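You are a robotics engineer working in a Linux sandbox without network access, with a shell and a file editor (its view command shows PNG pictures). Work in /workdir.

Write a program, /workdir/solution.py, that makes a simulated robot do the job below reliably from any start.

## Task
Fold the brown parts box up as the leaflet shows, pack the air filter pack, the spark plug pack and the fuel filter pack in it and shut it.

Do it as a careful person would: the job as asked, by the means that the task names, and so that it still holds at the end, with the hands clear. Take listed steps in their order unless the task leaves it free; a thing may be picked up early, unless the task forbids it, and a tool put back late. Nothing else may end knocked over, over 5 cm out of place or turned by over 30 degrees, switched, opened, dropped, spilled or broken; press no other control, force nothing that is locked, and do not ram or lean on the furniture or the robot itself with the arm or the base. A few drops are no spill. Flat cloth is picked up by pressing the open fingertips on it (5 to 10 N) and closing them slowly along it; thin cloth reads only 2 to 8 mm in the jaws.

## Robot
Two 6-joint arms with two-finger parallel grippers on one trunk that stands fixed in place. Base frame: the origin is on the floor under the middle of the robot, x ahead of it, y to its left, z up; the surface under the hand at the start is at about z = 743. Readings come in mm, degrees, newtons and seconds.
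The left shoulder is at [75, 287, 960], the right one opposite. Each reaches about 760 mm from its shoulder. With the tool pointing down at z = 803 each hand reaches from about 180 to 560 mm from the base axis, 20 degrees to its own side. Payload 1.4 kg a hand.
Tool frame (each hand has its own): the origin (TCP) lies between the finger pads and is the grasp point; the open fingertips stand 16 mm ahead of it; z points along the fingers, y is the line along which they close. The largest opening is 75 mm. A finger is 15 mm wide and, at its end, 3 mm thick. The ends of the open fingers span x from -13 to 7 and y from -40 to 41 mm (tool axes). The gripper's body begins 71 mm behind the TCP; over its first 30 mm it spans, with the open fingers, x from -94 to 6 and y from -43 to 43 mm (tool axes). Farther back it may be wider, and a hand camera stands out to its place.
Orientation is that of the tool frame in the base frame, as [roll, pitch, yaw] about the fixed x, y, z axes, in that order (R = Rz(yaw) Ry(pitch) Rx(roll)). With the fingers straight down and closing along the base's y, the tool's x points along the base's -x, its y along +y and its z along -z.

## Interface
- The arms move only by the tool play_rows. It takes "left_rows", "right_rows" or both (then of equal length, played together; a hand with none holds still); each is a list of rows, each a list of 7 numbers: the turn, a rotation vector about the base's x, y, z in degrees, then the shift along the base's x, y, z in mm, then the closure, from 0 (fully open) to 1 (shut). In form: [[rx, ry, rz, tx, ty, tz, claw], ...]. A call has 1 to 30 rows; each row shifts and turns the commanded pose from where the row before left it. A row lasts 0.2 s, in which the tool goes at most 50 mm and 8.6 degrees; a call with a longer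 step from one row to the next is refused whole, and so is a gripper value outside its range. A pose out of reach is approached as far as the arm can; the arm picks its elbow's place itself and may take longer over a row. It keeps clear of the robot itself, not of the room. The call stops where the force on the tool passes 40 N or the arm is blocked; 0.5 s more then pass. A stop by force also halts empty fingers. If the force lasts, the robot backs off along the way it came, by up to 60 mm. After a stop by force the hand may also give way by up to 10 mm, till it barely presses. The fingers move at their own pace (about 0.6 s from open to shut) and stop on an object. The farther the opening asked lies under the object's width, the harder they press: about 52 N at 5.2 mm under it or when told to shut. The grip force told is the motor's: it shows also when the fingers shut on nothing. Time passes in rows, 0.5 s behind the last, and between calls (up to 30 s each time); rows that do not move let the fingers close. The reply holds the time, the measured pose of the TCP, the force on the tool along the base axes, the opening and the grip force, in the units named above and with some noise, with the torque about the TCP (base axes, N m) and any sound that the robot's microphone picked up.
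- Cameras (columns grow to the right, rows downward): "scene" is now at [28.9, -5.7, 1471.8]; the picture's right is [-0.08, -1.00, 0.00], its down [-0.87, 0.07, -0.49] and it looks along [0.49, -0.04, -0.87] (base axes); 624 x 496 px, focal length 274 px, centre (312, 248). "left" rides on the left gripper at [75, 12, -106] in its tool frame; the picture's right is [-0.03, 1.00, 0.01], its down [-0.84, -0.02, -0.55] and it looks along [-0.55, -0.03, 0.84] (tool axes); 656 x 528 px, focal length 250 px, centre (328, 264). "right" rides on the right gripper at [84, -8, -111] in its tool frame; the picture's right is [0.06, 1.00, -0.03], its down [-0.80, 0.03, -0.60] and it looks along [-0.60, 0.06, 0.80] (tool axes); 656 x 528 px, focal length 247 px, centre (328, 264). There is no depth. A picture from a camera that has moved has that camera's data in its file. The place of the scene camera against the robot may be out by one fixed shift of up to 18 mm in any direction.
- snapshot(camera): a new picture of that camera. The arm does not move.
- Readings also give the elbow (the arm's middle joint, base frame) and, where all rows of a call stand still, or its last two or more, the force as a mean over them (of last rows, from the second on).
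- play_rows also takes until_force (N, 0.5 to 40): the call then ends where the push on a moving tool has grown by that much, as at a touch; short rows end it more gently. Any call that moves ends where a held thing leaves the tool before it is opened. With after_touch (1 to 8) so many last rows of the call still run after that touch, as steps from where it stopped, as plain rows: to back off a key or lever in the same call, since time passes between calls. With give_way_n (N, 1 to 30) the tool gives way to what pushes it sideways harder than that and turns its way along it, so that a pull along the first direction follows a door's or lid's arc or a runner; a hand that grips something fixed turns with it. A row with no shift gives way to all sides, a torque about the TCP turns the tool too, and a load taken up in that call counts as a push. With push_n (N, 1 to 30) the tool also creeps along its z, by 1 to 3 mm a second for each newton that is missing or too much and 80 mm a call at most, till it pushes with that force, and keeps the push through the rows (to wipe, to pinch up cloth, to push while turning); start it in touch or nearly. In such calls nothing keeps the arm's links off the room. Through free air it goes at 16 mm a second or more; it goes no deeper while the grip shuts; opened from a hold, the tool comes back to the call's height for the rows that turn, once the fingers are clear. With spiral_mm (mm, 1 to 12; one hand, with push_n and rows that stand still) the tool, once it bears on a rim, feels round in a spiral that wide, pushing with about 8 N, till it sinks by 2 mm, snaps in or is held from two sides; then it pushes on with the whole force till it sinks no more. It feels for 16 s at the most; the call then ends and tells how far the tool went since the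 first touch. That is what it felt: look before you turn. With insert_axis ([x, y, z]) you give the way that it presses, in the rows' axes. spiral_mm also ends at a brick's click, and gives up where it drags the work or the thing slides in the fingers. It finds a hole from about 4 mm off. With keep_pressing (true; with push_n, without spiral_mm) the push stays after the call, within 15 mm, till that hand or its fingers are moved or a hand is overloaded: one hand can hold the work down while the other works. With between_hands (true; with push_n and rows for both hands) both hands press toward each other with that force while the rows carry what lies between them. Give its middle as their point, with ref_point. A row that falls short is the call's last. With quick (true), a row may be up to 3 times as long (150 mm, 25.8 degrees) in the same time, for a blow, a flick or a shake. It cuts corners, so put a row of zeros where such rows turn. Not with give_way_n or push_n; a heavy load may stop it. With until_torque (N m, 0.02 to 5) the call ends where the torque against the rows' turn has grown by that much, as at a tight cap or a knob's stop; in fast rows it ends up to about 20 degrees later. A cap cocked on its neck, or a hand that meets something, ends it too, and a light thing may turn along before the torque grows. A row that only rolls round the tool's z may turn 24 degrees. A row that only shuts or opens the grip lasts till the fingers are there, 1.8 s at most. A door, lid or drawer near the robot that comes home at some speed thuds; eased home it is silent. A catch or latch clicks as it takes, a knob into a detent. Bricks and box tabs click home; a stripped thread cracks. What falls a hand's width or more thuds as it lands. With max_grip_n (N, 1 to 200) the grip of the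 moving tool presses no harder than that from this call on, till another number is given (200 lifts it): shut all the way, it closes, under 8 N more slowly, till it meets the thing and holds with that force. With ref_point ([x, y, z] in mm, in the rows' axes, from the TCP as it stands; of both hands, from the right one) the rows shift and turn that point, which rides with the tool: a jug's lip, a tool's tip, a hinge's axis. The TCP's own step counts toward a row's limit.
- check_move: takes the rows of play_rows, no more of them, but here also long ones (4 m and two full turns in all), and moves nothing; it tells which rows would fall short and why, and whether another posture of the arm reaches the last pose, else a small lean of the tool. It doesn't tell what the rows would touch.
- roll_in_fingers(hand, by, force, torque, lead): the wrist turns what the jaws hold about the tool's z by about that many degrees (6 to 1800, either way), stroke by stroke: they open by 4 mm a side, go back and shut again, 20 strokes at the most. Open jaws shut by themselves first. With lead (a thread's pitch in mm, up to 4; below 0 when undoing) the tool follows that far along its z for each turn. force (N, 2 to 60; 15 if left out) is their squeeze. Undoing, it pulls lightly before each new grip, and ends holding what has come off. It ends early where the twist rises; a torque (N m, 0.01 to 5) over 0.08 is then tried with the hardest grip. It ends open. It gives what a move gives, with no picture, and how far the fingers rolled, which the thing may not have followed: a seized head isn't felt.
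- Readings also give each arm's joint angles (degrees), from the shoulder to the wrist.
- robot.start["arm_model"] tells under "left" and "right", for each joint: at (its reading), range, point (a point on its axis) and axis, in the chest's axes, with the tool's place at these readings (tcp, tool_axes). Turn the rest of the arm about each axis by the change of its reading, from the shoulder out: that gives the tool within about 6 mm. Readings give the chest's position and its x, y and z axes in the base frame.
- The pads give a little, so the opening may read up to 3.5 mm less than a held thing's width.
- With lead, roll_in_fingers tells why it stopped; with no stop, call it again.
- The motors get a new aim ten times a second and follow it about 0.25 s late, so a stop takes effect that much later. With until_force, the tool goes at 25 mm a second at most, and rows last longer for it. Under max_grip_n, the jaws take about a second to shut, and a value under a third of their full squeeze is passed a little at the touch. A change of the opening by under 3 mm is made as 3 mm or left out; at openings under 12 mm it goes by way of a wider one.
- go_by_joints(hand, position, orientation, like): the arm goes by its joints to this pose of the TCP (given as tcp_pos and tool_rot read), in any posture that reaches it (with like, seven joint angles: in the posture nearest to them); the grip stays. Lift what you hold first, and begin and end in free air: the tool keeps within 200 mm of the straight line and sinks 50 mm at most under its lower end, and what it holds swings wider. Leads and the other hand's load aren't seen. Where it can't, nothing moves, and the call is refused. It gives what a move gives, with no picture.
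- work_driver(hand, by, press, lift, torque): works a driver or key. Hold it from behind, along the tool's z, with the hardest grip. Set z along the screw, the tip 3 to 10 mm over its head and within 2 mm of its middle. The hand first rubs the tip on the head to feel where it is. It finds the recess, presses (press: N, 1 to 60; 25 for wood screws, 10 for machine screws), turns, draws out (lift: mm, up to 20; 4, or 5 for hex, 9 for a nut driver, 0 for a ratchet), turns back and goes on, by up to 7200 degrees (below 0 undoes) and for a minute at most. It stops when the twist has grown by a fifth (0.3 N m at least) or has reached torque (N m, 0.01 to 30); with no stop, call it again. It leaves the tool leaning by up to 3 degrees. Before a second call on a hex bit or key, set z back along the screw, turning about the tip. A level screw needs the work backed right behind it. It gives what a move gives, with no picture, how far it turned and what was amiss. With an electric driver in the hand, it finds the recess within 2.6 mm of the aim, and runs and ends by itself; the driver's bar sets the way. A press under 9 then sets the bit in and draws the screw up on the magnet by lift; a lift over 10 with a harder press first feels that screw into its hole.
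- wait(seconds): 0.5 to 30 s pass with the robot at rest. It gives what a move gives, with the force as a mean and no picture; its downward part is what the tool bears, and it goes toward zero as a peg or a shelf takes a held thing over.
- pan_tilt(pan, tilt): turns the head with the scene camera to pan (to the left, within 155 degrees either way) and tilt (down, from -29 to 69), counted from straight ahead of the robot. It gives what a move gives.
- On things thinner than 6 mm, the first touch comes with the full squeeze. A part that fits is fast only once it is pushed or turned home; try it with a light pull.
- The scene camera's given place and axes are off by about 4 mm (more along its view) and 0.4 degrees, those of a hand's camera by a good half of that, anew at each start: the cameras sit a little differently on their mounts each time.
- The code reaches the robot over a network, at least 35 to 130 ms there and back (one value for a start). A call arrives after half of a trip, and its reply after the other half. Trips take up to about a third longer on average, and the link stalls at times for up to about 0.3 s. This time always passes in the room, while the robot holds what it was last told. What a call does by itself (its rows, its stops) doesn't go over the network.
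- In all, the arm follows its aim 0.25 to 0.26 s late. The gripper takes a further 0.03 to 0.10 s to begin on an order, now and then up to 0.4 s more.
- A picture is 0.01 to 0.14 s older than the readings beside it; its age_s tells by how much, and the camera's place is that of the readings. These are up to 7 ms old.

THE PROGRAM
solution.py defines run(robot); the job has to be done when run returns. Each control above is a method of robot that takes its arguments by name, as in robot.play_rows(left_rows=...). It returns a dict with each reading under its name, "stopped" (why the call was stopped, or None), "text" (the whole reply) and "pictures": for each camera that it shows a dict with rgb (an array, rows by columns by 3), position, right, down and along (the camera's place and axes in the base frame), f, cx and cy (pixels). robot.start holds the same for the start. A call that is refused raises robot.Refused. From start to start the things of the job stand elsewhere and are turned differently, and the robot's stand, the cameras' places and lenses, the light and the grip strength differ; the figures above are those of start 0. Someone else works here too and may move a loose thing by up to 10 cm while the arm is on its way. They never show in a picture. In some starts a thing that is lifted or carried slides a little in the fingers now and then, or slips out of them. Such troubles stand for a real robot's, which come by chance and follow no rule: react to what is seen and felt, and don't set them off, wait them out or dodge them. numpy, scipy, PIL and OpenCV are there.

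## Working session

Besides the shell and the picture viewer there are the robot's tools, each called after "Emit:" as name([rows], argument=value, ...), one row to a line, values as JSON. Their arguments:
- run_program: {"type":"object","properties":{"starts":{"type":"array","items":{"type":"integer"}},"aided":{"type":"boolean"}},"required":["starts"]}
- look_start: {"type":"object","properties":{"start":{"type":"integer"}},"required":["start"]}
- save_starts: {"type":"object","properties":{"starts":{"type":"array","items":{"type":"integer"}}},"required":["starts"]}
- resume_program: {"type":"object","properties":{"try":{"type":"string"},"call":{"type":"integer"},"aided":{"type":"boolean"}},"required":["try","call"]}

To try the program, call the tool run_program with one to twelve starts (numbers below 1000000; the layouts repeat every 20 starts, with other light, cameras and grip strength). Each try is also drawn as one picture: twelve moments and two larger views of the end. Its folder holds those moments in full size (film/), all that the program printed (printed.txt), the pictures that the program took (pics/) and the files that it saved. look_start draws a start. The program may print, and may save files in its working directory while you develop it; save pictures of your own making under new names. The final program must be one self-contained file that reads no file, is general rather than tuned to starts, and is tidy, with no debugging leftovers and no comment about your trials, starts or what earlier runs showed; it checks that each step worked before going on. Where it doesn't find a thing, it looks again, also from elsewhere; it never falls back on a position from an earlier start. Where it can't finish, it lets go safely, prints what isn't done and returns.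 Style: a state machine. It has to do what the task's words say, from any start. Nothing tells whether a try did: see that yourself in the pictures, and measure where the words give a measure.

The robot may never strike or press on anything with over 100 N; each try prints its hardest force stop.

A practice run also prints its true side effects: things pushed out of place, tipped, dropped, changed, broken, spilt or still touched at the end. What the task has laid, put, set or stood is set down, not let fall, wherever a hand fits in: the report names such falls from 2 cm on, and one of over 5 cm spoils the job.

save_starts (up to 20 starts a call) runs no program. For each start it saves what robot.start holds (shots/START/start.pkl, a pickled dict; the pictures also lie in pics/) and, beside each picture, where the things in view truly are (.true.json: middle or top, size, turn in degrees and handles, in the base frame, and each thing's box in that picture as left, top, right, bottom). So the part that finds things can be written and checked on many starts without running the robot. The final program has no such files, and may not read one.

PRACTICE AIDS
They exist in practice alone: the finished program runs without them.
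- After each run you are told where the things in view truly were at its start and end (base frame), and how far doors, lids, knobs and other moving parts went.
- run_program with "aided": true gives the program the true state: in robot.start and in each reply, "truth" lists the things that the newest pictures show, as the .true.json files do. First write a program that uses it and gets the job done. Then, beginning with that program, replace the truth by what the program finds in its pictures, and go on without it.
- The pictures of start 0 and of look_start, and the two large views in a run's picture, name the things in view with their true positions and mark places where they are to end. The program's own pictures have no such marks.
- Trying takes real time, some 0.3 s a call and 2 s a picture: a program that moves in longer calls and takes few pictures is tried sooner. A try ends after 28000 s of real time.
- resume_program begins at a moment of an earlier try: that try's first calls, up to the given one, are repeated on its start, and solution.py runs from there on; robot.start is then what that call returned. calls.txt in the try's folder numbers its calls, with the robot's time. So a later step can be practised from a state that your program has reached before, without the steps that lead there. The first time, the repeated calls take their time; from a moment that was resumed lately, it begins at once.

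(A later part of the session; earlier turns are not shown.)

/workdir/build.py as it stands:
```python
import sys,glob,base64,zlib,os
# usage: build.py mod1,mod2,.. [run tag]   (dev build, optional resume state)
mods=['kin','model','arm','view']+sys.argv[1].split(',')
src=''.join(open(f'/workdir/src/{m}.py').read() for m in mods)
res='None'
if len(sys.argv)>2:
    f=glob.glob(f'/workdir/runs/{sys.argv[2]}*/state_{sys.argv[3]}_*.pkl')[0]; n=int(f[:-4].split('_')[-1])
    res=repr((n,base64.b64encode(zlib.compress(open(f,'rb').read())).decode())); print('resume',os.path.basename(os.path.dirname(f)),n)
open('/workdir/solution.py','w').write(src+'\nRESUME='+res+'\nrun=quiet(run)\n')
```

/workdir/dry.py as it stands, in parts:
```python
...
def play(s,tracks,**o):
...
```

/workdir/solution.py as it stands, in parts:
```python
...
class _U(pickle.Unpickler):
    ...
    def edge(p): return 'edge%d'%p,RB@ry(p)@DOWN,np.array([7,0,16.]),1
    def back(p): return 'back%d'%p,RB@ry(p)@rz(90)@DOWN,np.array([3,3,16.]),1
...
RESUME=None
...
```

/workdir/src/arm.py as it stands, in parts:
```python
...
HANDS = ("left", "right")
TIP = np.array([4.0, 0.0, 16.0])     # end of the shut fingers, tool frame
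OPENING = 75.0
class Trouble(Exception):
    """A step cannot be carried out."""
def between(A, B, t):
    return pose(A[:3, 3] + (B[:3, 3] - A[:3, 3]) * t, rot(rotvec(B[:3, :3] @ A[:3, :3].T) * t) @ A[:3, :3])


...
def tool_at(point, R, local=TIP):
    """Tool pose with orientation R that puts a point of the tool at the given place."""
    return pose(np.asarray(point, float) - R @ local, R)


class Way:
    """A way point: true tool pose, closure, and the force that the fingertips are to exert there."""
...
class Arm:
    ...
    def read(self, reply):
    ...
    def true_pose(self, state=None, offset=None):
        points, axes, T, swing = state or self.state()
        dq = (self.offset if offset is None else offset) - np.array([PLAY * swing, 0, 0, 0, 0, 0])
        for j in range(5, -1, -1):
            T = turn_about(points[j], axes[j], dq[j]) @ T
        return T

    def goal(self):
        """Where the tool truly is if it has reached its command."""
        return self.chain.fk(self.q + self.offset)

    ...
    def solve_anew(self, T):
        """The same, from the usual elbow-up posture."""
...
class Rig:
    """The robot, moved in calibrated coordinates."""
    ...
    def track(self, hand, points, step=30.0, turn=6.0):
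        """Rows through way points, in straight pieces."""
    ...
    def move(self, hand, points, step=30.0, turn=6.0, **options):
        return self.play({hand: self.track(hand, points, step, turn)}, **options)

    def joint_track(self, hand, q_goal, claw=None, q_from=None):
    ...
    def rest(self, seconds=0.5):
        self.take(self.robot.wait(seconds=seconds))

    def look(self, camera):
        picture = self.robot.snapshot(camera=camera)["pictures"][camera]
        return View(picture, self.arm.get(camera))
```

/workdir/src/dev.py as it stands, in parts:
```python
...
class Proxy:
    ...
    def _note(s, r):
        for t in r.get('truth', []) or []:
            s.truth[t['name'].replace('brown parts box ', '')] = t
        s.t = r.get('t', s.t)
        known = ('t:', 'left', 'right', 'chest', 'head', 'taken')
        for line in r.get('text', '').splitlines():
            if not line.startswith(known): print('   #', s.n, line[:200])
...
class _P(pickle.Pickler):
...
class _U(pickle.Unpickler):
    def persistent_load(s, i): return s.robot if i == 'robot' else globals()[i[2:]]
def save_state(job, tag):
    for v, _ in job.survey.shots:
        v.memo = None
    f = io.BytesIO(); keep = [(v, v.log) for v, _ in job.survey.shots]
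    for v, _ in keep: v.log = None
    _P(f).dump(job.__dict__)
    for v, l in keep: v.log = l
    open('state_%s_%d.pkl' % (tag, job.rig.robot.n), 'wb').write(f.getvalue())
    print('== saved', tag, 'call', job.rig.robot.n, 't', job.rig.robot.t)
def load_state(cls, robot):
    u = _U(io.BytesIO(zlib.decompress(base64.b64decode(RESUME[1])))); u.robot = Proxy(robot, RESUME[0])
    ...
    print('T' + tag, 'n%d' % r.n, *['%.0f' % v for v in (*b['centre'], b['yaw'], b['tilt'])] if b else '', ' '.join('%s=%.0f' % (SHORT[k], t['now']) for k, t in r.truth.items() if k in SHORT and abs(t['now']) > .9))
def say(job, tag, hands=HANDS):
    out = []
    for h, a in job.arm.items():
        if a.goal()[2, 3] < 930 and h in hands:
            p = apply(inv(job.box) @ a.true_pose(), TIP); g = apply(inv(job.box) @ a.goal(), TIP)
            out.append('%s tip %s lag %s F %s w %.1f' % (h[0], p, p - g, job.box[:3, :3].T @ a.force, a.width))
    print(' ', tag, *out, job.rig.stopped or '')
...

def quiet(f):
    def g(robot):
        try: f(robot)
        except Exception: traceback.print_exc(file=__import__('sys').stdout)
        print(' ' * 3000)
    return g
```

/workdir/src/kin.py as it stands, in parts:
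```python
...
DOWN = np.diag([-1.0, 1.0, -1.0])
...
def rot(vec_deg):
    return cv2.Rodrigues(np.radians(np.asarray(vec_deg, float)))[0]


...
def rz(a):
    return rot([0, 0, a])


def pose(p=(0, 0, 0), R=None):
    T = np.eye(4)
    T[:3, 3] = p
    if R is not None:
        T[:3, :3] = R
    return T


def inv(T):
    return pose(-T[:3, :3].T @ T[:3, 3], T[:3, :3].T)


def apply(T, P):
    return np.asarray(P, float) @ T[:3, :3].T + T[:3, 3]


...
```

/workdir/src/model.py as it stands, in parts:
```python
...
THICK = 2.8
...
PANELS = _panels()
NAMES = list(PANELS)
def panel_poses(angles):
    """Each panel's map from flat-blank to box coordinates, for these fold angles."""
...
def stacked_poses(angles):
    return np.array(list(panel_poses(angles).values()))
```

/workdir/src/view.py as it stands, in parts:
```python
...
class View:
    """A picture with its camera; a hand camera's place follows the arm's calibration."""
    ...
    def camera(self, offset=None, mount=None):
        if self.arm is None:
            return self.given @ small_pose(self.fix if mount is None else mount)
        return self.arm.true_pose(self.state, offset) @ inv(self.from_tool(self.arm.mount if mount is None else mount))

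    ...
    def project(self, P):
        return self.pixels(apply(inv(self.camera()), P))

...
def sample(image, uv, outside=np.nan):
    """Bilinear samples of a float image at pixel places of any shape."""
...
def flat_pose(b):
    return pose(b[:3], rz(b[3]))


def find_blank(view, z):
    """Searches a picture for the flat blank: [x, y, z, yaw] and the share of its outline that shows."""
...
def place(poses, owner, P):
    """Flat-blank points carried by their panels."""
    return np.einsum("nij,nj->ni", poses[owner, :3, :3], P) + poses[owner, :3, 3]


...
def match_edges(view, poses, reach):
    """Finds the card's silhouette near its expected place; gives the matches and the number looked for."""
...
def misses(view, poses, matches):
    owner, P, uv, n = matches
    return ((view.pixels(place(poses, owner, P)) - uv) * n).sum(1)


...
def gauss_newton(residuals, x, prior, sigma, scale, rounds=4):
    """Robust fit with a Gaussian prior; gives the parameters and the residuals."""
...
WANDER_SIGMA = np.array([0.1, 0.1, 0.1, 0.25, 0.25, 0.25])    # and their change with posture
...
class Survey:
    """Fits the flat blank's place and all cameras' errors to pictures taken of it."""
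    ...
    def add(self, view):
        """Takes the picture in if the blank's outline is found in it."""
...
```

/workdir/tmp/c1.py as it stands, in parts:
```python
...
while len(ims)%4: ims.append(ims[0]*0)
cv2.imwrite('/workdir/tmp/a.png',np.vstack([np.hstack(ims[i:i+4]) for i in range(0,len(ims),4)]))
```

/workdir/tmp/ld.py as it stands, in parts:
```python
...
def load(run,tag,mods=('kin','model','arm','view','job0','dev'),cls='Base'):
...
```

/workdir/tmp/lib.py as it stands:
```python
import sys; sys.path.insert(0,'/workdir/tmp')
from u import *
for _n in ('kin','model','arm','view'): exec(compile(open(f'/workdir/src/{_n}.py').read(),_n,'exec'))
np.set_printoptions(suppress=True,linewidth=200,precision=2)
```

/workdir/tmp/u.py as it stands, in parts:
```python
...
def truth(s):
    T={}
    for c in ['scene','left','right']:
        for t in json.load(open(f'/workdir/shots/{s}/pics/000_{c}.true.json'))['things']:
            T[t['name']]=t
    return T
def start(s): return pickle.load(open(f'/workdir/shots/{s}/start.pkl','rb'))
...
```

```bash
cd /workdir; cat tmp/u.py | head -20; cat > tmp/top.py <<'EOF'
from lib import *
ims=[]
for s in range(20):
    st=start(s); v=View(st['pictures']['scene']); z=truth(s)['brown parts box']['centre'][2]
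    c=3.6; xs=np.arange(850,50,-c); ys=np.arange(650,-650,-c)
    G=np.stack([*np.meshgrid(xs,ys,indexing='ij'),np.full((len(xs),len(ys)),z)],-1)
    m=sample(v.rgb[...,::-1].astype(np.float32),v.project(G),0.0); m=np.clip(m*200/np.percentile(m,95),0,255).astype(np.uint8)
    px=lambda x,y:(int((650-y)/c),int((850-x)/c))
    for x in (200,300,400,500,600,700):
        for y in (-400,-200,0,200,400): cv2.circle(m,px(x,y),1,(255,0,255),-1)
    cv2.putText(m,str(s),(3,14),0,.5,(0,255,255),2); ims.append(m)
cv2.imwrite('/workdir/tmp/a.png',np.vstack([np.hstack(ims[i:i+4]) for i in range(0,20,4)]))
EOF
python3 tmp/top.py
```

```text
import numpy as np, json, pickle
def ray(c,u,v):
    d=np.array(c['along'])+np.array(c['right'])*(u-c['cx'])/c['f']+np.array(c['down'])*(v-c['cy'])/c['f']
    return np.array(c['position'],float),d
def onz(c,u,v,z):
    p,d=ray(c,u,v); return p+d*(z-p[2])/d[2]
def truth(s):
    T={}
    for c in ['scene','left','right']:
        for t in json.load(open(f'/workdir/shots/{s}/pics/000_{c}.true.json'))['things']:
            T[t['name']]=t
    return T
def start(s): return pickle.load(open(f'/workdir/shots/{s}/start.pkl','rb'))
import cv2
from scipy.spatial.transform import Rotation as Rot
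def pic(path):
    c=json.load(open(path+'.json')); c['rgb']=cv2.imread(path+'.png')[:,:,::-1].copy(); return c
def camR(c): 
    return np.array([c['right'],c['down'],c['along']]).T
def proj(c,P):
```

View /workdir/tmp/a.png

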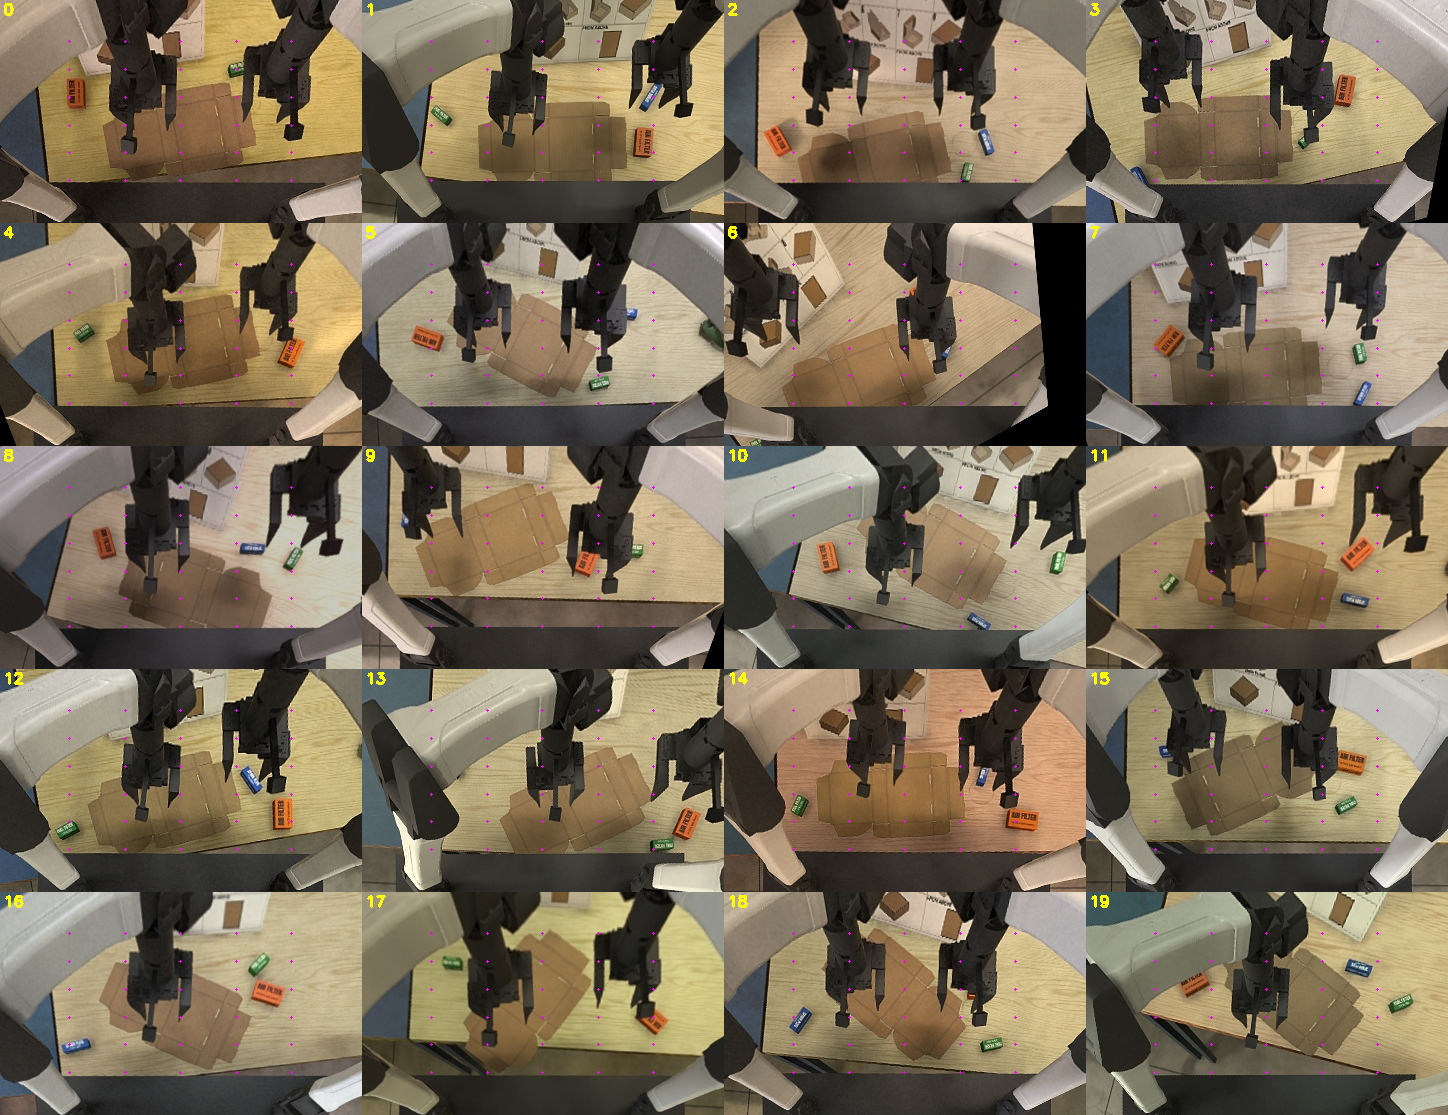

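```bash
cd /workdir
cat > src/job.py <<'EOF'


# ---- The job ----

BENCH_Z = 742.0
UP = np.array([0.0, 0.0, 1.0])
SAFE = 120.0         # fingertip height over the card at which the hands travel


def hand_frame(yaw=0.0, lean=(0.0, 0.0)):
    """Tool orientation: turned by yaw about the vertical, then its fingers swung toward +x and +y by lean."""
    return rot([lean[1], -lean[0], 0]) @ rz(yaw) @ DOWN


def open_finger(R, toward, opening=OPENING):
    """Tip of the open finger that lies toward this direction."""
    return np.array([3.0, np.sign(R[:, 1] @ toward) * opening / 2, 16.0])


def set_of(angle):
    """The angle to which a crease springs back from a fold."""
    return max(0.0, 0.54 * (angle - 9))


class Crease:
    """Polar coordinates about a panel's crease, in the box frame."""

    def __init__(self, name, angles, along=0.0):
        parent, point, away, _ = PANELS[name]
        T = panel_poses(angles)[parent]
        self.origin = apply(T, [*(np.array(point) + along * np.abs(away[::-1])), 0])
        self.out, self.up = T[:3, :3] @ [*away, 0], T[:3, 2]

    def radial(self, angle):
        return self.out * np.cos(np.radians(angle)) + self.up * np.sin(np.radians(angle))

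    def tangent(self, angle):
        return self.radial(angle + 90)

    def point(self, angle, radius, off=THICK / 2):
        """A point on the panel's outer face."""
        return self.origin + radius * self.radial(angle) - off * self.tangent(angle)

    def polar(self, p, off=THICK / 2):
        a, b = (p - self.origin) @ self.out, (p - self.origin) @ self.up
        radius = np.hypot(a, b)
        return (np.degrees(np.arctan2(b, a) + off / radius) + 90) % 360 - 90, radius


class Workplace:
    """The two hands at the box. The box frame has x away from the robot and y toward the lid."""

    def __init__(self, robot):
        self.rig = Rig(robot)
        self.arm = self.rig.arm
        self.survey = None
        self.box = None
        self.angles = dict.fromkeys(NAMES[1:], 0.0)
        self.flip = np.eye(3)            # mirrors the tool where the box frame is a mirrored one
        self.fore, self.aft = "right", "left"

    def set_box(self, place):
        mirrored = np.cos(np.radians(place[3])) < 0
        self.box = flat_pose(place) @ np.diag([-1.0 if mirrored else 1.0, 1, 1, 1])
        self.flip = np.diag([1.0, -1.0 if mirrored else 1.0, 1.0])
        self.fore, self.aft = ("left", "right") if mirrored else ("right", "left")

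    def other(self, hand):
        return self.aft if hand == self.fore else self.fore

    def end(self, hand):
        """The way along the box's y that this hand's shoulder lies."""
        return -1 if hand == self.fore else 1

    def across(self, hand, lean_x=0.0, lean_in=0.0):
        """Orientation with the jaws across the box and the camera toward the hand's shoulder."""
        return hand_frame(-90 * self.end(hand), (lean_x, -lean_in * self.end(hand)))

    def way(self, p, R, local=TIP, push=None, claw=None, **more):
        """A way point given in the box frame."""
        A, local = self.box[:3, :3], self.flip @ local
        return Way(tool_at(apply(self.box, p), A @ R @ self.flip, local), claw, None if push is None else A @ push, local, **more)

    def tip(self, hand, local=TIP):
        return apply(inv(self.box) @ self.arm[hand].true_pose(), self.flip @ local)

    def rise(self, hand, height=SAFE):
        T = self.arm[hand].goal()
        lack = self.box[2, 3] + height - apply(T, TIP)[2]
        if lack > 1:
            self.rig.move(hand, [Way(T), Way(pose(UP * lack) @ T)])

    def fly(self, hand, T, claw=None):
        q = self.arm[hand].solve_anew(T)
        if q is None:
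            raise Trouble(f"the {hand} hand cannot reach {np.round(T[:3, 3])}")
        self.rig.play({hand: self.rig.joint_track(hand, q, claw)})

    def hover(self, hand, p, R, local=TIP, claw=None, height=40.0, safe=SAFE):
        """Takes the hand up, over and down to stand above a point."""
        self.rise(hand, safe)
        self.fly(hand, self.way([p[0], p[1], max(safe, p[2] + height)], R, local).T, claw)
        self.rig.move(hand, [self.way(p + UP * height, R, local), Way(rows=1)])

    def park(self, *hands, claw=None):
        for hand in hands if self.box is not None else ():
            self.rise(hand)
        self.rig.play({h: self.rig.joint_track(h, self.arm[h].solve_anew(pose([270, 420 * self.arm[h].side, 960], DOWN)), claw)
                       for h in hands})

    def locate(self, hand, slid=3.0, loose=None):
        """Fits the box's place, this hand's errors and some fold angles to a new picture; gives the share that fits."""
        arm, view, loose = self.arm[hand], self.rig.look(hand), loose or {}
        if view is None:
            return 1.0

        def model(x):
            angles = {**self.angles, **{n: self.angles[n] + d for n, d in zip(loose, x[9:])}}
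            return self.box @ pose([x[0], x[1], 0], rz(x[2])), arm.base_offset + x[3:9], angles

        def poses(x):
            box, offset, angles = model(x)
            return inv(view.camera(offset)) @ box @ stacked_poses(angles)

        sigma = np.r_[slid, slid, slid / 2.5, 2 * WANDER_SIGMA, list(loose.values())]
        x = np.zeros(len(sigma))
        for reach in (24, 16, 10, 5, 3)[0 if slid > 6 else 2:]:
            matches, sought = match_edges(view, poses(x), reach)
            x, e = gauss_newton(lambda x: misses(view, poses(x), matches), x, 0, sigma, max(0.6, reach / 5))
        share = (np.abs(e) < 1.2).sum() / max(sought, 40)
        print("   locate", hand, round(share, 2), sought, x[:3], apply(view.arm.true_pose(view.state, model(x)[1]), TIP) - apply(view.arm.true_pose(view.state, arm.base_offset), TIP), x[9:])
        if share > 0.45:
            self.box, arm.offset, self.angles = model(x)
        return share

    def find(self):
        self.park(*HANDS, claw=0.0)
        self.rig.robot.pan_tilt(pan=0, tilt=62)
        view = self.rig.look("scene")
        b, share = find_blank(view, BENCH_Z)
        self.survey = Survey(self.arm, b, np.zeros(6))
        print("blank", b, share, self.survey.add(view))
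        self.set_box(self.survey.place)

    def calibrate(self):
        for hand in (self.aft, self.fore):
            e = self.end(hand)
            for yaw, lean, p in ((-45, (15, 10), (0, 100 if e > 0 else 10, 150)), (-90, (0, 10), (100, 80 * e, 70)), (0, (10, 0), (-30, 140 if e > 0 else -110, 80)),
                                 (-90, (0, 25), (-110, 30 * e, 60))):
                self.fly(hand, self.way(p, hand_frame(yaw * e, (lean[0], -lean[1] * e))).T, 0.0)
                self.rig.rest()
                view = self.rig.look(hand)
                if view is not None:
                    print(hand, round(self.survey.add(view), 2), end=" ")
                    self.set_box(self.survey.place)
            self.park(hand)
        print(*[np.r_[a.offset, a.mount].round(2) for a in self.arm.values()], self.survey.place, sep="\n")

    def hold(self, hand, xy, R, force=25.0, look=False):
        """Presses the shut fingers on a flat panel."""
        p = np.array([*xy, THICK / 2])
        self.hover(hand, p, R, claw=1.0, height=45.0)
        if look:
            self.locate(hand)
        self.rig.move(hand, [self.way(p + UP * 6, R), self.way(p - UP * 2, R, rows=2), self.way(p, R, push=-UP * force)])

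    def let_go(self, hand):
        """Eases a press off and lifts the hand a little."""
        T = self.arm[hand].goal()
        self.rig.move(hand, [Way(T), Way(pose(UP * 30) @ T, step=6)])

    def slide(self, goal, grips, force=6.0):
        """Drags the card under pressing fingertips, given as hand: (point, orientation), to a new box pose."""
        for hand, (xy, R) in grips.items():
            self.hold(hand, xy, R, force)
        start = self.box
        lag = {hand: np.zeros(3) for hand in grips}
        spots = {hand: self.tip(hand) * [1, 1, 0] + UP * THICK / 2 for hand in grips}
        count = int(max(np.linalg.norm(apply(goal, p) - apply(start, p)) for p in spots.values()) / 12) + 2
        for shares in (np.linspace(0, 1, count)[1:], (1, 1), (1, 1)):
            tracks = {}
            for hand, (_, R) in grips.items():
                ways = []
                for t in shares:
                    self.box = start @ between(np.eye(4), inv(start) @ goal, t)
                    ways.append(self.way(spots[hand] + lag[hand], R, push=-UP * force))
                tracks[hand] = self.rig.track(hand, ways)
            self.rig.play(tracks)
            for hand in grips:
                lag[hand] += (spots[hand] - self.tip(hand)) * [1, 1, 0]
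        print("   slide lag", *lag.values(), *[spots[h] - self.tip(h) for h in grips])
        for hand, (_, R) in grips.items():
            p = self.tip(hand) * [1, 1, 0] + UP * THICK / 2
            self.rig.move(hand, [self.way(p, R, push=-UP * force, rows=2), self.way(p, R), self.way(p + UP * 50, R)])


class Folder(Workplace):
    """The folding steps."""

    def catch_edge(self, hand, edge, out, R, push=4.0):
        """Sets an open finger down outside an edge of the flat card and pushes it against the edge."""
        finger = open_finger(R, out)
        self.hover(hand, edge + out * 9, R, finger, claw=0.0)
        self.locate(hand)
        low = edge - UP * 5
        self.rig.move(hand, [self.way(edge + out * 9 + UP * 6, R, finger), self.way(low + out * 9, R, finger, rows=3),
                             self.way(low, R, finger, rows=2), self.way(low, R, finger, -out * push, rows=3)])
        print("   edge", self.tip(hand, finger) - edge)
        return finger

    def crack(self, name, lifter, y, angle=42.0):
        """Gives a panel its first set: one hand pins it while the other lifts the rest of the card by the opposite edge."""
        s = 1 if name.endswith("+") else -1
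        holder = self.other(lifter)
        hinge, reach = abs(PANELS[name][1][0]), max(abs(x) for x, _ in PANELS[name][3])
        self.hold(holder, (s * (hinge + 17), y + 25 * self.end(holder)), self.across(holder, 5, 15), 22.0, look=True)
        R, out = self.across(lifter, 8 * s), np.array([-s, 0.0, 0.0])
        pivot = np.array([s * hinge, y + 15 * self.end(lifter), -THICK / 2])
        finger = self.catch_edge(lifter, pivot + out * (hinge + reach), out, R)

        def at(a, press, lift, more=0.0):
            radial, tangent = (out * np.cos(np.radians(b)) + UP * np.sin(np.radians(b)) for b in (a, a + 90))
            return self.way(pivot + radial * (hinge + reach + more), R, finger, tangent * lift - radial * press)

        self.rig.move(lifter, [at(a, 4.0, min(a / 12, 1.5)) for a in (1, 2, *np.arange(4, angle + 1, 3))])
        p = self.tip(lifter, finger) - pivot
        reached, radius = np.degrees(np.arctan2(p[2], p @ out)), np.linalg.norm(p)
        print("   crack", reached, radius); truth(self, (lifter, "scene"))
        self.rig.move(lifter, [at(a, 3.5, 0.5) for a in np.arange(angle - 4, 8, -4)] + [at(9, 0, 0, 12)])
        self.let_go(holder)
        self.angles[name] = set_of(reached)

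    def crank(self, hand, crease, R, local, stop, radius, press=lambda a: 0.0, force=2.0, most=16.0):
        """Pushes a panel round its crease, with as much force as it asks for; gives the angle reached."""
        angle = crease.polar(self.tip(hand, local))[0]
        log = []
        for _ in range(30):
            aim = min(angle + 16, stop + 4)
            self.rig.move(hand, [self.way(crease.point(aim, radius(aim)), R(aim), local,
                                          crease.tangent(aim - 5) * force - crease.radial(aim - 5) * press(aim), rows=2)])
            angle, r = crease.polar(self.tip(hand, local))
            log.append("%.0f/%.0f/%.1f" % (angle, r, force))
            if angle > stop - 2 or force >= most:
                break
            force = float(np.clip(force + np.clip(0.15 * (aim - angle - 3), -1.5, 2.0), 0.0, most))
        print("   crank", *log)
        return angle, force

    def overfold(self, name, hand, y, hold_y, stop=172.0):
        """Folds a cracked side or wing flat over its parent and lets it spring back."""
        s = 1 if name.endswith("+") else -1
        holder = self.other(hand)
        crease = Crease(name, self.angles, y)
        length = max(abs(x) for x, _ in PANELS[name][3]) - abs(PANELS[name][1][0])
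        self.hold(holder, (-s * 20, hold_y), self.across(holder, 0, 35), 25.0)

        def R(a):
            return self.across(hand, -s * np.interp(a, (40, 100), (13, 5)))

        finger = self.catch_edge(hand, crease.point(0, length * np.cos(np.radians(self.angles[name]))), crease.out, R(0), 3.0)

        def radius(a):
            return length - 11 * np.sin(np.radians(np.clip(a + 10, 0, 90)))

        angle, force = self.crank(hand, crease, R, finger, stop, radius, lambda a: np.interp(a, (25, 60), (5, 0)))
        self.rig.move(hand, [self.way(crease.point(178, radius(178)), R(178), finger, -UP * 18, rows=2)])
        truth(self, (hand,))
        self.rig.move(hand, [self.way(crease.point(a, radius(a) + 2), R(a), finger, crease.tangent(a) * force * max(0, a - 100) / 110) for a in range(170, 59, -10)])
        self.angles[name] = set_of(175)
        self.rise(hand)
        self.let_go(holder)
EOF
python3 - <<'EOF'
s=open('/workdir/src/dev.py').read()
a=s.index("def save_state"); b=s.index("SHORT =")
s=s[:a]+'''def save_state(job, tag):
    f = io.BytesIO(); keep = job.survey.shots; job.survey.shots = []
    _P(f).dump(job.__dict__); job.survey.shots = keep
    open('state_%s_%d.pkl' % (tag, job.rig.robot.n), 'wb').write(f.getvalue())
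    print('== saved', tag, 'call', job.rig.robot.n, 't', job.rig.robot.t)
def load_state(cls, robot):
    u = _U(io.BytesIO(zlib.decompress(base64.b64decode(RESUME[1])))); u.robot = Proxy(robot, RESUME[0])
    job = cls(u.robot) if 'arm_model' in robot.start else cls.__new__(cls); job.__dict__.update(u.load())
    return job
'''+s[b:]
a=s.index("def say("); b=s.index("def quiet")
s=s[:a]+s[b:]
open('/workdir/src/dev.py','w').write(s)
EOF
cat > src/exp.py <<'EOF'
def run(robot):
    if RESUME: job=load_state(Folder,robot)
    else:
        job=Folder(Proxy(robot))
        if 'DRY' in globals(): job.park(*HANDS); job.set_box([324,-103,735,2]); job.survey=Survey(job.arm,[324,-103,735,2],0)
        else: job.find()
        job.slide(flat_pose([370,-60,job.box[2,3],0]),{'right':((0,-50),job.across('right',5,15)),'left':((0,220),job.across('left',5,15))})
        job.park(*HANDS,claw=0)
        if 'DRY' not in globals(): job.find()
        job.calibrate(); truth(job); save_state(job,'cal')
    job.crack('side+',job.aft,0); truth(job); save_state(job,'c1')
    job.crack('side-',job.fore,0); truth(job); save_state(job,'c2')
    job.park(job.aft)
    job.overfold('side+',job.fore,-55,45); truth(job,('right',)); save_state(job,'o1')
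    job.park(job.fore,job.aft)
    job.overfold('side-',job.aft,55,-45); truth(job,('left',)); save_state(job,'o2')
EOF
python3 build.py job,dev,exp; python3 dry.py
```

```text
Traceback (most recent call last):
  File "solution.py", line 973, in g
    try: f(robot)
         ~^^^^^^^
  File "solution.py", line 988, in run
    job.crack('side-',job.fore,0); truth(job); save_state(job,'c2')
    ~~~~~~~~~^^^^^^^^^^^^^^^^^^^^
  File "solution.py", line 877, in crack
    finger = self.catch_edge(lifter, pivot + out * (hinge + reach), out, R)
  File "solution.py", line 861, in catch_edge
    self.hover(hand, edge + out * 9, R, finger, claw=0.0)
    ~~~~~~~~~~^^^^^^^^^^^^^^^^^^^^^^^^^^^^^^^^^^^^^^^^^^^
  File "solution.py", line 760, in hover
    self.fly(hand, self.way([p[0], p[1], max(safe, p[2] + height)], R, local).T, claw)
    ~~~~~~~~^^^^^^^^^^^^^^^^^^^^^^^^^^^^^^^^^^^^^^^^^^^^^^^^^^^^^^^^^^^^^^^^^^^^^^^^^^
  File "solution.py", line 754, in fly
    raise Trouble(f"the {hand} hand cannot reach {np.round(T[:3, 3])}")
sol.Trouble: the right hand cannot reach [494. -72. 876.]
fly:755<hover:760<catch_edge:861 left f1 right fore 7;
crack:883<run:987 w2 fore -33; left wrist right fore -10;
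crack:887<run:987 w2 fore -30; left wrist right fore -5;
dry done
```

```bash
cd /workdir && wc -l src/*.py && cat src/job.py
```

```text
  193 src/arm.py
   47 src/dev.py
   16 src/exp.py
   44 src/exp1.py
  271 src/job.py
   69 src/job0.py
   97 src/kin.py
   53 src/model.py
  315 src/view.py
 1105 total


# ---- The job ----

BENCH_Z = 742.0
UP = np.array([0.0, 0.0, 1.0])
SAFE = 120.0         # fingertip height over the card at which the hands travel


def hand_frame(yaw=0.0, lean=(0.0, 0.0)):
    """Tool orientation: turned by yaw about the vertical, then its fingers swung toward +x and +y by lean."""
    return rot([lean[1], -lean[0], 0]) @ rz(yaw) @ DOWN


def open_finger(R, toward, opening=OPENING):
    """Tip of the open finger that lies toward this direction."""
    return np.array([3.0, np.sign(R[:, 1] @ toward) * opening / 2, 16.0])


def set_of(angle):
    """The angle to which a crease springs back from a fold."""
    return max(0.0, 0.54 * (angle - 9))


class Crease:
    """Polar coordinates about a panel's crease, in the box frame."""

    def __init__(self, name, angles, along=0.0):
        parent, point, away, _ = PANELS[name]
        T = panel_poses(angles)[parent]
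        self.origin = apply(T, [*(np.array(point) + along * np.abs(away[::-1])), 0])
        self.out, self.up = T[:3, :3] @ [*away, 0], T[:3, 2]

    def radial(self, angle):
        return self.out * np.cos(np.radians(angle)) + self.up * np.sin(np.radians(angle))

    def tangent(self, angle):
        return self.radial(angle + 90)

    def point(self, angle, radius, off=THICK / 2):
        """A point on the panel's outer face."""
        return self.origin + radius * self.radial(angle) - off * self.tangent(angle)

    def polar(self, p, off=THICK / 2):
        a, b = (p - self.origin) @ self.out, (p - self.origin) @ self.up
        radius = np.hypot(a, b)
        return (np.degrees(np.arctan2(b, a) + off / radius) + 90) % 360 - 90, radius


class Workplace:
    """The two hands at the box. The box frame has x away from the robot and y toward the lid."""

    def __init__(self, robot):
        self.rig = Rig(robot)
        self.arm = self.rig.arm
        self.survey = None
        self.box = None
        self.angles = dict.fromkeys(NAMES[1:], 0.0)
        self.flip = np.eye(3)            # mirrors the tool where the box frame is a mirrored one
        self.fore, self.aft = "right", "left"

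    def set_box(self, place):
        mirrored = np.cos(np.radians(place[3])) < 0
        self.box = flat_pose(place) @ np.diag([-1.0 if mirrored else 1.0, 1, 1, 1])
        self.flip = np.diag([1.0, -1.0 if mirrored else 1.0, 1.0])
        self.fore, self.aft = ("left", "right") if mirrored else ("right", "left")

    def other(self, hand):
        return self.aft if hand == self.fore else self.fore

    def end(self, hand):
        """The way along the box's y that this hand's shoulder lies."""
        return -1 if hand == self.fore else 1

    def across(self, hand, lean_x=0.0, lean_in=0.0):
        """Orientation with the jaws across the box and the camera toward the hand's shoulder."""
        return hand_frame(-90 * self.end(hand), (lean_x, -lean_in * self.end(hand)))

    def way(self, p, R, local=TIP, push=None, claw=None, **more):
        """A way point given in the box frame."""
        A, local = self.box[:3, :3], self.flip @ local
        return Way(tool_at(apply(self.box, p), A @ R @ self.flip, local), claw, None if push is None else A @ push, local, **more)

    def tip(self, hand, local=TIP):
        return apply(inv(self.box) @ self.arm[hand].true_pose(), self.flip @ local)

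    def rise(self, hand, height=SAFE):
        T = self.arm[hand].goal()
        lack = self.box[2, 3] + height - apply(T, TIP)[2]
        if lack > 1:
            self.rig.move(hand, [Way(T), Way(pose(UP * lack) @ T)])

    def fly(self, hand, T, claw=None):
        q = self.arm[hand].solve_anew(T)
        if q is None:
            raise Trouble(f"the {hand} hand cannot reach {np.round(T[:3, 3])}")
        self.rig.play({hand: self.rig.joint_track(hand, q, claw)})

    def hover(self, hand, p, R, local=TIP, claw=None, height=40.0, safe=SAFE):
        """Takes the hand up, over and down to stand above a point."""
        self.rise(hand, safe)
        self.fly(hand, self.way([p[0], p[1], max(safe, p[2] + height)], R, local).T, claw)
        self.rig.move(hand, [self.way(p + UP * height, R, local), Way(rows=1)])

    def park(self, *hands, claw=None):
        for hand in hands if self.box is not None else ():
            self.rise(hand)
        self.rig.play({h: self.rig.joint_track(h, self.arm[h].solve_anew(pose([270, 420 * self.arm[h].side, 960], DOWN)), claw)
                       for h in hands})

    def locate(self, hand, slid=3.0, loose=None):
        """Fits the box's place, this hand's errors and some fold angles to a new picture; gives the share that fits."""
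        arm, view, loose = self.arm[hand], self.rig.look(hand), loose or {}
        if view is None:
            return 1.0

        def model(x):
            angles = {**self.angles, **{n: self.angles[n] + d for n, d in zip(loose, x[9:])}}
            return self.box @ pose([x[0], x[1], 0], rz(x[2])), arm.base_offset + x[3:9], angles

        def poses(x):
            box, offset, angles = model(x)
            return inv(view.camera(offset)) @ box @ stacked_poses(angles)

        sigma = np.r_[slid, slid, slid / 2.5, 2 * WANDER_SIGMA, list(loose.values())]
        x = np.zeros(len(sigma))
        for reach in (24, 16, 10, 5, 3)[0 if slid > 6 else 2:]:
            matches, sought = match_edges(view, poses(x), reach)
            x, e = gauss_newton(lambda x: misses(view, poses(x), matches), x, 0, sigma, max(0.6, reach / 5))
        share = (np.abs(e) < 1.2).sum() / max(sought, 40)
        print("   locate", hand, round(share, 2), sought, x[:3], apply(view.arm.true_pose(view.state, model(x)[1]), TIP) - apply(view.arm.true_pose(view.state, arm.base_offset), TIP), x[9:])
        if share > 0.45:
            self.box, arm.offset, self.angles = model(x)
        return share

    def find(self):
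        self.park(*HANDS, claw=0.0)
        self.rig.robot.pan_tilt(pan=0, tilt=62)
        view = self.rig.look("scene")
        b, share = find_blank(view, BENCH_Z)
        self.survey = Survey(self.arm, b, np.zeros(6))
        print("blank", b, share, self.survey.add(view))
        self.set_box(self.survey.place)

    def calibrate(self):
        for hand in (self.aft, self.fore):
            e = self.end(hand)
            for yaw, lean, p in ((-45, (15, 10), (0, 100 if e > 0 else 10, 150)), (-90, (0, 10), (100, 80 * e, 70)), (0, (10, 0), (-30, 140 if e > 0 else -110, 80)),
                                 (-90, (0, 25), (-110, 30 * e, 60))):
                self.fly(hand, self.way(p, hand_frame(yaw * e, (lean[0], -lean[1] * e))).T, 0.0)
                self.rig.rest()
                view = self.rig.look(hand)
                if view is not None:
                    print(hand, round(self.survey.add(view), 2), end=" ")
                    self.set_box(self.survey.place)
            self.park(hand)
        print(*[np.r_[a.offset, a.mount].round(2) for a in self.arm.values()], self.survey.place, sep="\n")

    def hold(self, hand, xy, R, force=25.0, look=False):
        """Presses the shut fingers on a flat panel."""
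        p = np.array([*xy, THICK / 2])
        self.hover(hand, p, R, claw=1.0, height=45.0)
        if look:
            self.locate(hand)
        self.rig.move(hand, [self.way(p + UP * 6, R), self.way(p - UP * 2, R, rows=2), self.way(p, R, push=-UP * force)])

    def let_go(self, hand):
        """Eases a press off and lifts the hand a little."""
        T = self.arm[hand].goal()
        self.rig.move(hand, [Way(T), Way(pose(UP * 30) @ T, step=6)])

    def slide(self, goal, grips, force=6.0):
        """Drags the card under pressing fingertips, given as hand: (point, orientation), to a new box pose."""
        for hand, (xy, R) in grips.items():
            self.hold(hand, xy, R, force)
        start = self.box
        lag = {hand: np.zeros(3) for hand in grips}
        spots = {hand: self.tip(hand) * [1, 1, 0] + UP * THICK / 2 for hand in grips}
        count = int(max(np.linalg.norm(apply(goal, p) - apply(start, p)) for p in spots.values()) / 12) + 2
        for shares in (np.linspace(0, 1, count)[1:], (1, 1), (1, 1)):
            tracks = {}
            for hand, (_, R) in grips.items():
                ways = []
                for t in shares:
                    self.box = start @ between(np.eye(4), inv(start) @ goal, t)
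                    ways.append(self.way(spots[hand] + lag[hand], R, push=-UP * force))
                tracks[hand] = self.rig.track(hand, ways)
            self.rig.play(tracks)
            for hand in grips:
                lag[hand] += (spots[hand] - self.tip(hand)) * [1, 1, 0]
        print("   slide lag", *lag.values(), *[spots[h] - self.tip(h) for h in grips])
        for hand, (_, R) in grips.items():
            p = self.tip(hand) * [1, 1, 0] + UP * THICK / 2
            self.rig.move(hand, [self.way(p, R, push=-UP * force, rows=2), self.way(p, R), self.way(p + UP * 50, R)])


class Folder(Workplace):
    """The folding steps."""

    def catch_edge(self, hand, edge, out, R, push=4.0):
        """Sets an open finger down outside an edge of the flat card and pushes it against the edge."""
        finger = open_finger(R, out)
        self.hover(hand, edge + out * 9, R, finger, claw=0.0)
        self.locate(hand)
        low = edge - UP * 5
        self.rig.move(hand, [self.way(edge + out * 9 + UP * 6, R, finger), self.way(low + out * 9, R, finger, rows=3),
                             self.way(low, R, finger, rows=2), self.way(low, R, finger, -out * push, rows=3)])
        print("   edge", self.tip(hand, finger) - edge)
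        return finger

    def crack(self, name, lifter, y, angle=42.0):
        """Gives a panel its first set: one hand pins it while the other lifts the rest of the card by the opposite edge."""
        s = 1 if name.endswith("+") else -1
        holder = self.other(lifter)
        hinge, reach = abs(PANELS[name][1][0]), max(abs(x) for x, _ in PANELS[name][3])
        self.hold(holder, (s * (hinge + 17), y + 25 * self.end(holder)), self.across(holder, 5, 15), 22.0, look=True)
        R, out = self.across(lifter, 8 * s), np.array([-s, 0.0, 0.0])
        pivot = np.array([s * hinge, y + 15 * self.end(lifter), -THICK / 2])
        finger = self.catch_edge(lifter, pivot + out * (hinge + reach), out, R)

        def at(a, press, lift, more=0.0):
            radial, tangent = (out * np.cos(np.radians(b)) + UP * np.sin(np.radians(b)) for b in (a, a + 90))
            return self.way(pivot + radial * (hinge + reach + more), R, finger, tangent * lift - radial * press)

        self.rig.move(lifter, [at(a, 4.0, min(a / 12, 1.5)) for a in (1, 2, *np.arange(4, angle + 1, 3))])
        p = self.tip(lifter, finger) - pivot
        reached, radius = np.degrees(np.arctan2(p[2], p @ out)), np.linalg.norm(p)
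        print("   crack", reached, radius); truth(self, (lifter, "scene"))
        self.rig.move(lifter, [at(a, 3.5, 0.5) for a in np.arange(angle - 4, 8, -4)] + [at(9, 0, 0, 12)])
        self.let_go(holder)
        self.angles[name] = set_of(reached)

    def crank(self, hand, crease, R, local, stop, radius, press=lambda a: 0.0, force=2.0, most=16.0):
        """Pushes a panel round its crease, with as much force as it asks for; gives the angle reached."""
        angle = crease.polar(self.tip(hand, local))[0]
        log = []
        for _ in range(30):
            aim = min(angle + 16, stop + 4)
            self.rig.move(hand, [self.way(crease.point(aim, radius(aim)), R(aim), local,
                                          crease.tangent(aim - 5) * force - crease.radial(aim - 5) * press(aim), rows=2)])
            angle, r = crease.polar(self.tip(hand, local))
            log.append("%.0f/%.0f/%.1f" % (angle, r, force))
            if angle > stop - 2 or force >= most:
                break
            force = float(np.clip(force + np.clip(0.15 * (aim - angle - 3), -1.5, 2.0), 0.0, most))
        print("   crank", *log)
        return angle, force

    def overfold(self, name, hand, y, hold_y, stop=172.0):
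        """Folds a cracked side or wing flat over its parent and lets it spring back."""
        s = 1 if name.endswith("+") else -1
        holder = self.other(hand)
        crease = Crease(name, self.angles, y)
        length = max(abs(x) for x, _ in PANELS[name][3]) - abs(PANELS[name][1][0])
        self.hold(holder, (-s * 20, hold_y), self.across(holder, 0, 35), 25.0)

        def R(a):
            return self.across(hand, -s * np.interp(a, (40, 100), (13, 5)))

        finger = self.catch_edge(hand, crease.point(0, length * np.cos(np.radians(self.angles[name]))), crease.out, R(0), 3.0)

        def radius(a):
            return length - 11 * np.sin(np.radians(np.clip(a + 10, 0, 90)))

        angle, force = self.crank(hand, crease, R, finger, stop, radius, lambda a: np.interp(a, (25, 60), (5, 0)))
        self.rig.move(hand, [self.way(crease.point(178, radius(178)), R(178), finger, -UP * 18, rows=2)])
        truth(self, (hand,))
        self.rig.move(hand, [self.way(crease.point(a, radius(a) + 2), R(a), finger, crease.tangent(a) * force * max(0, a - 100) / 110) for a in range(170, 59, -10)])
        self.angles[name] = set_of(175)
        self.rise(hand)
        self.let_go(holder)
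```

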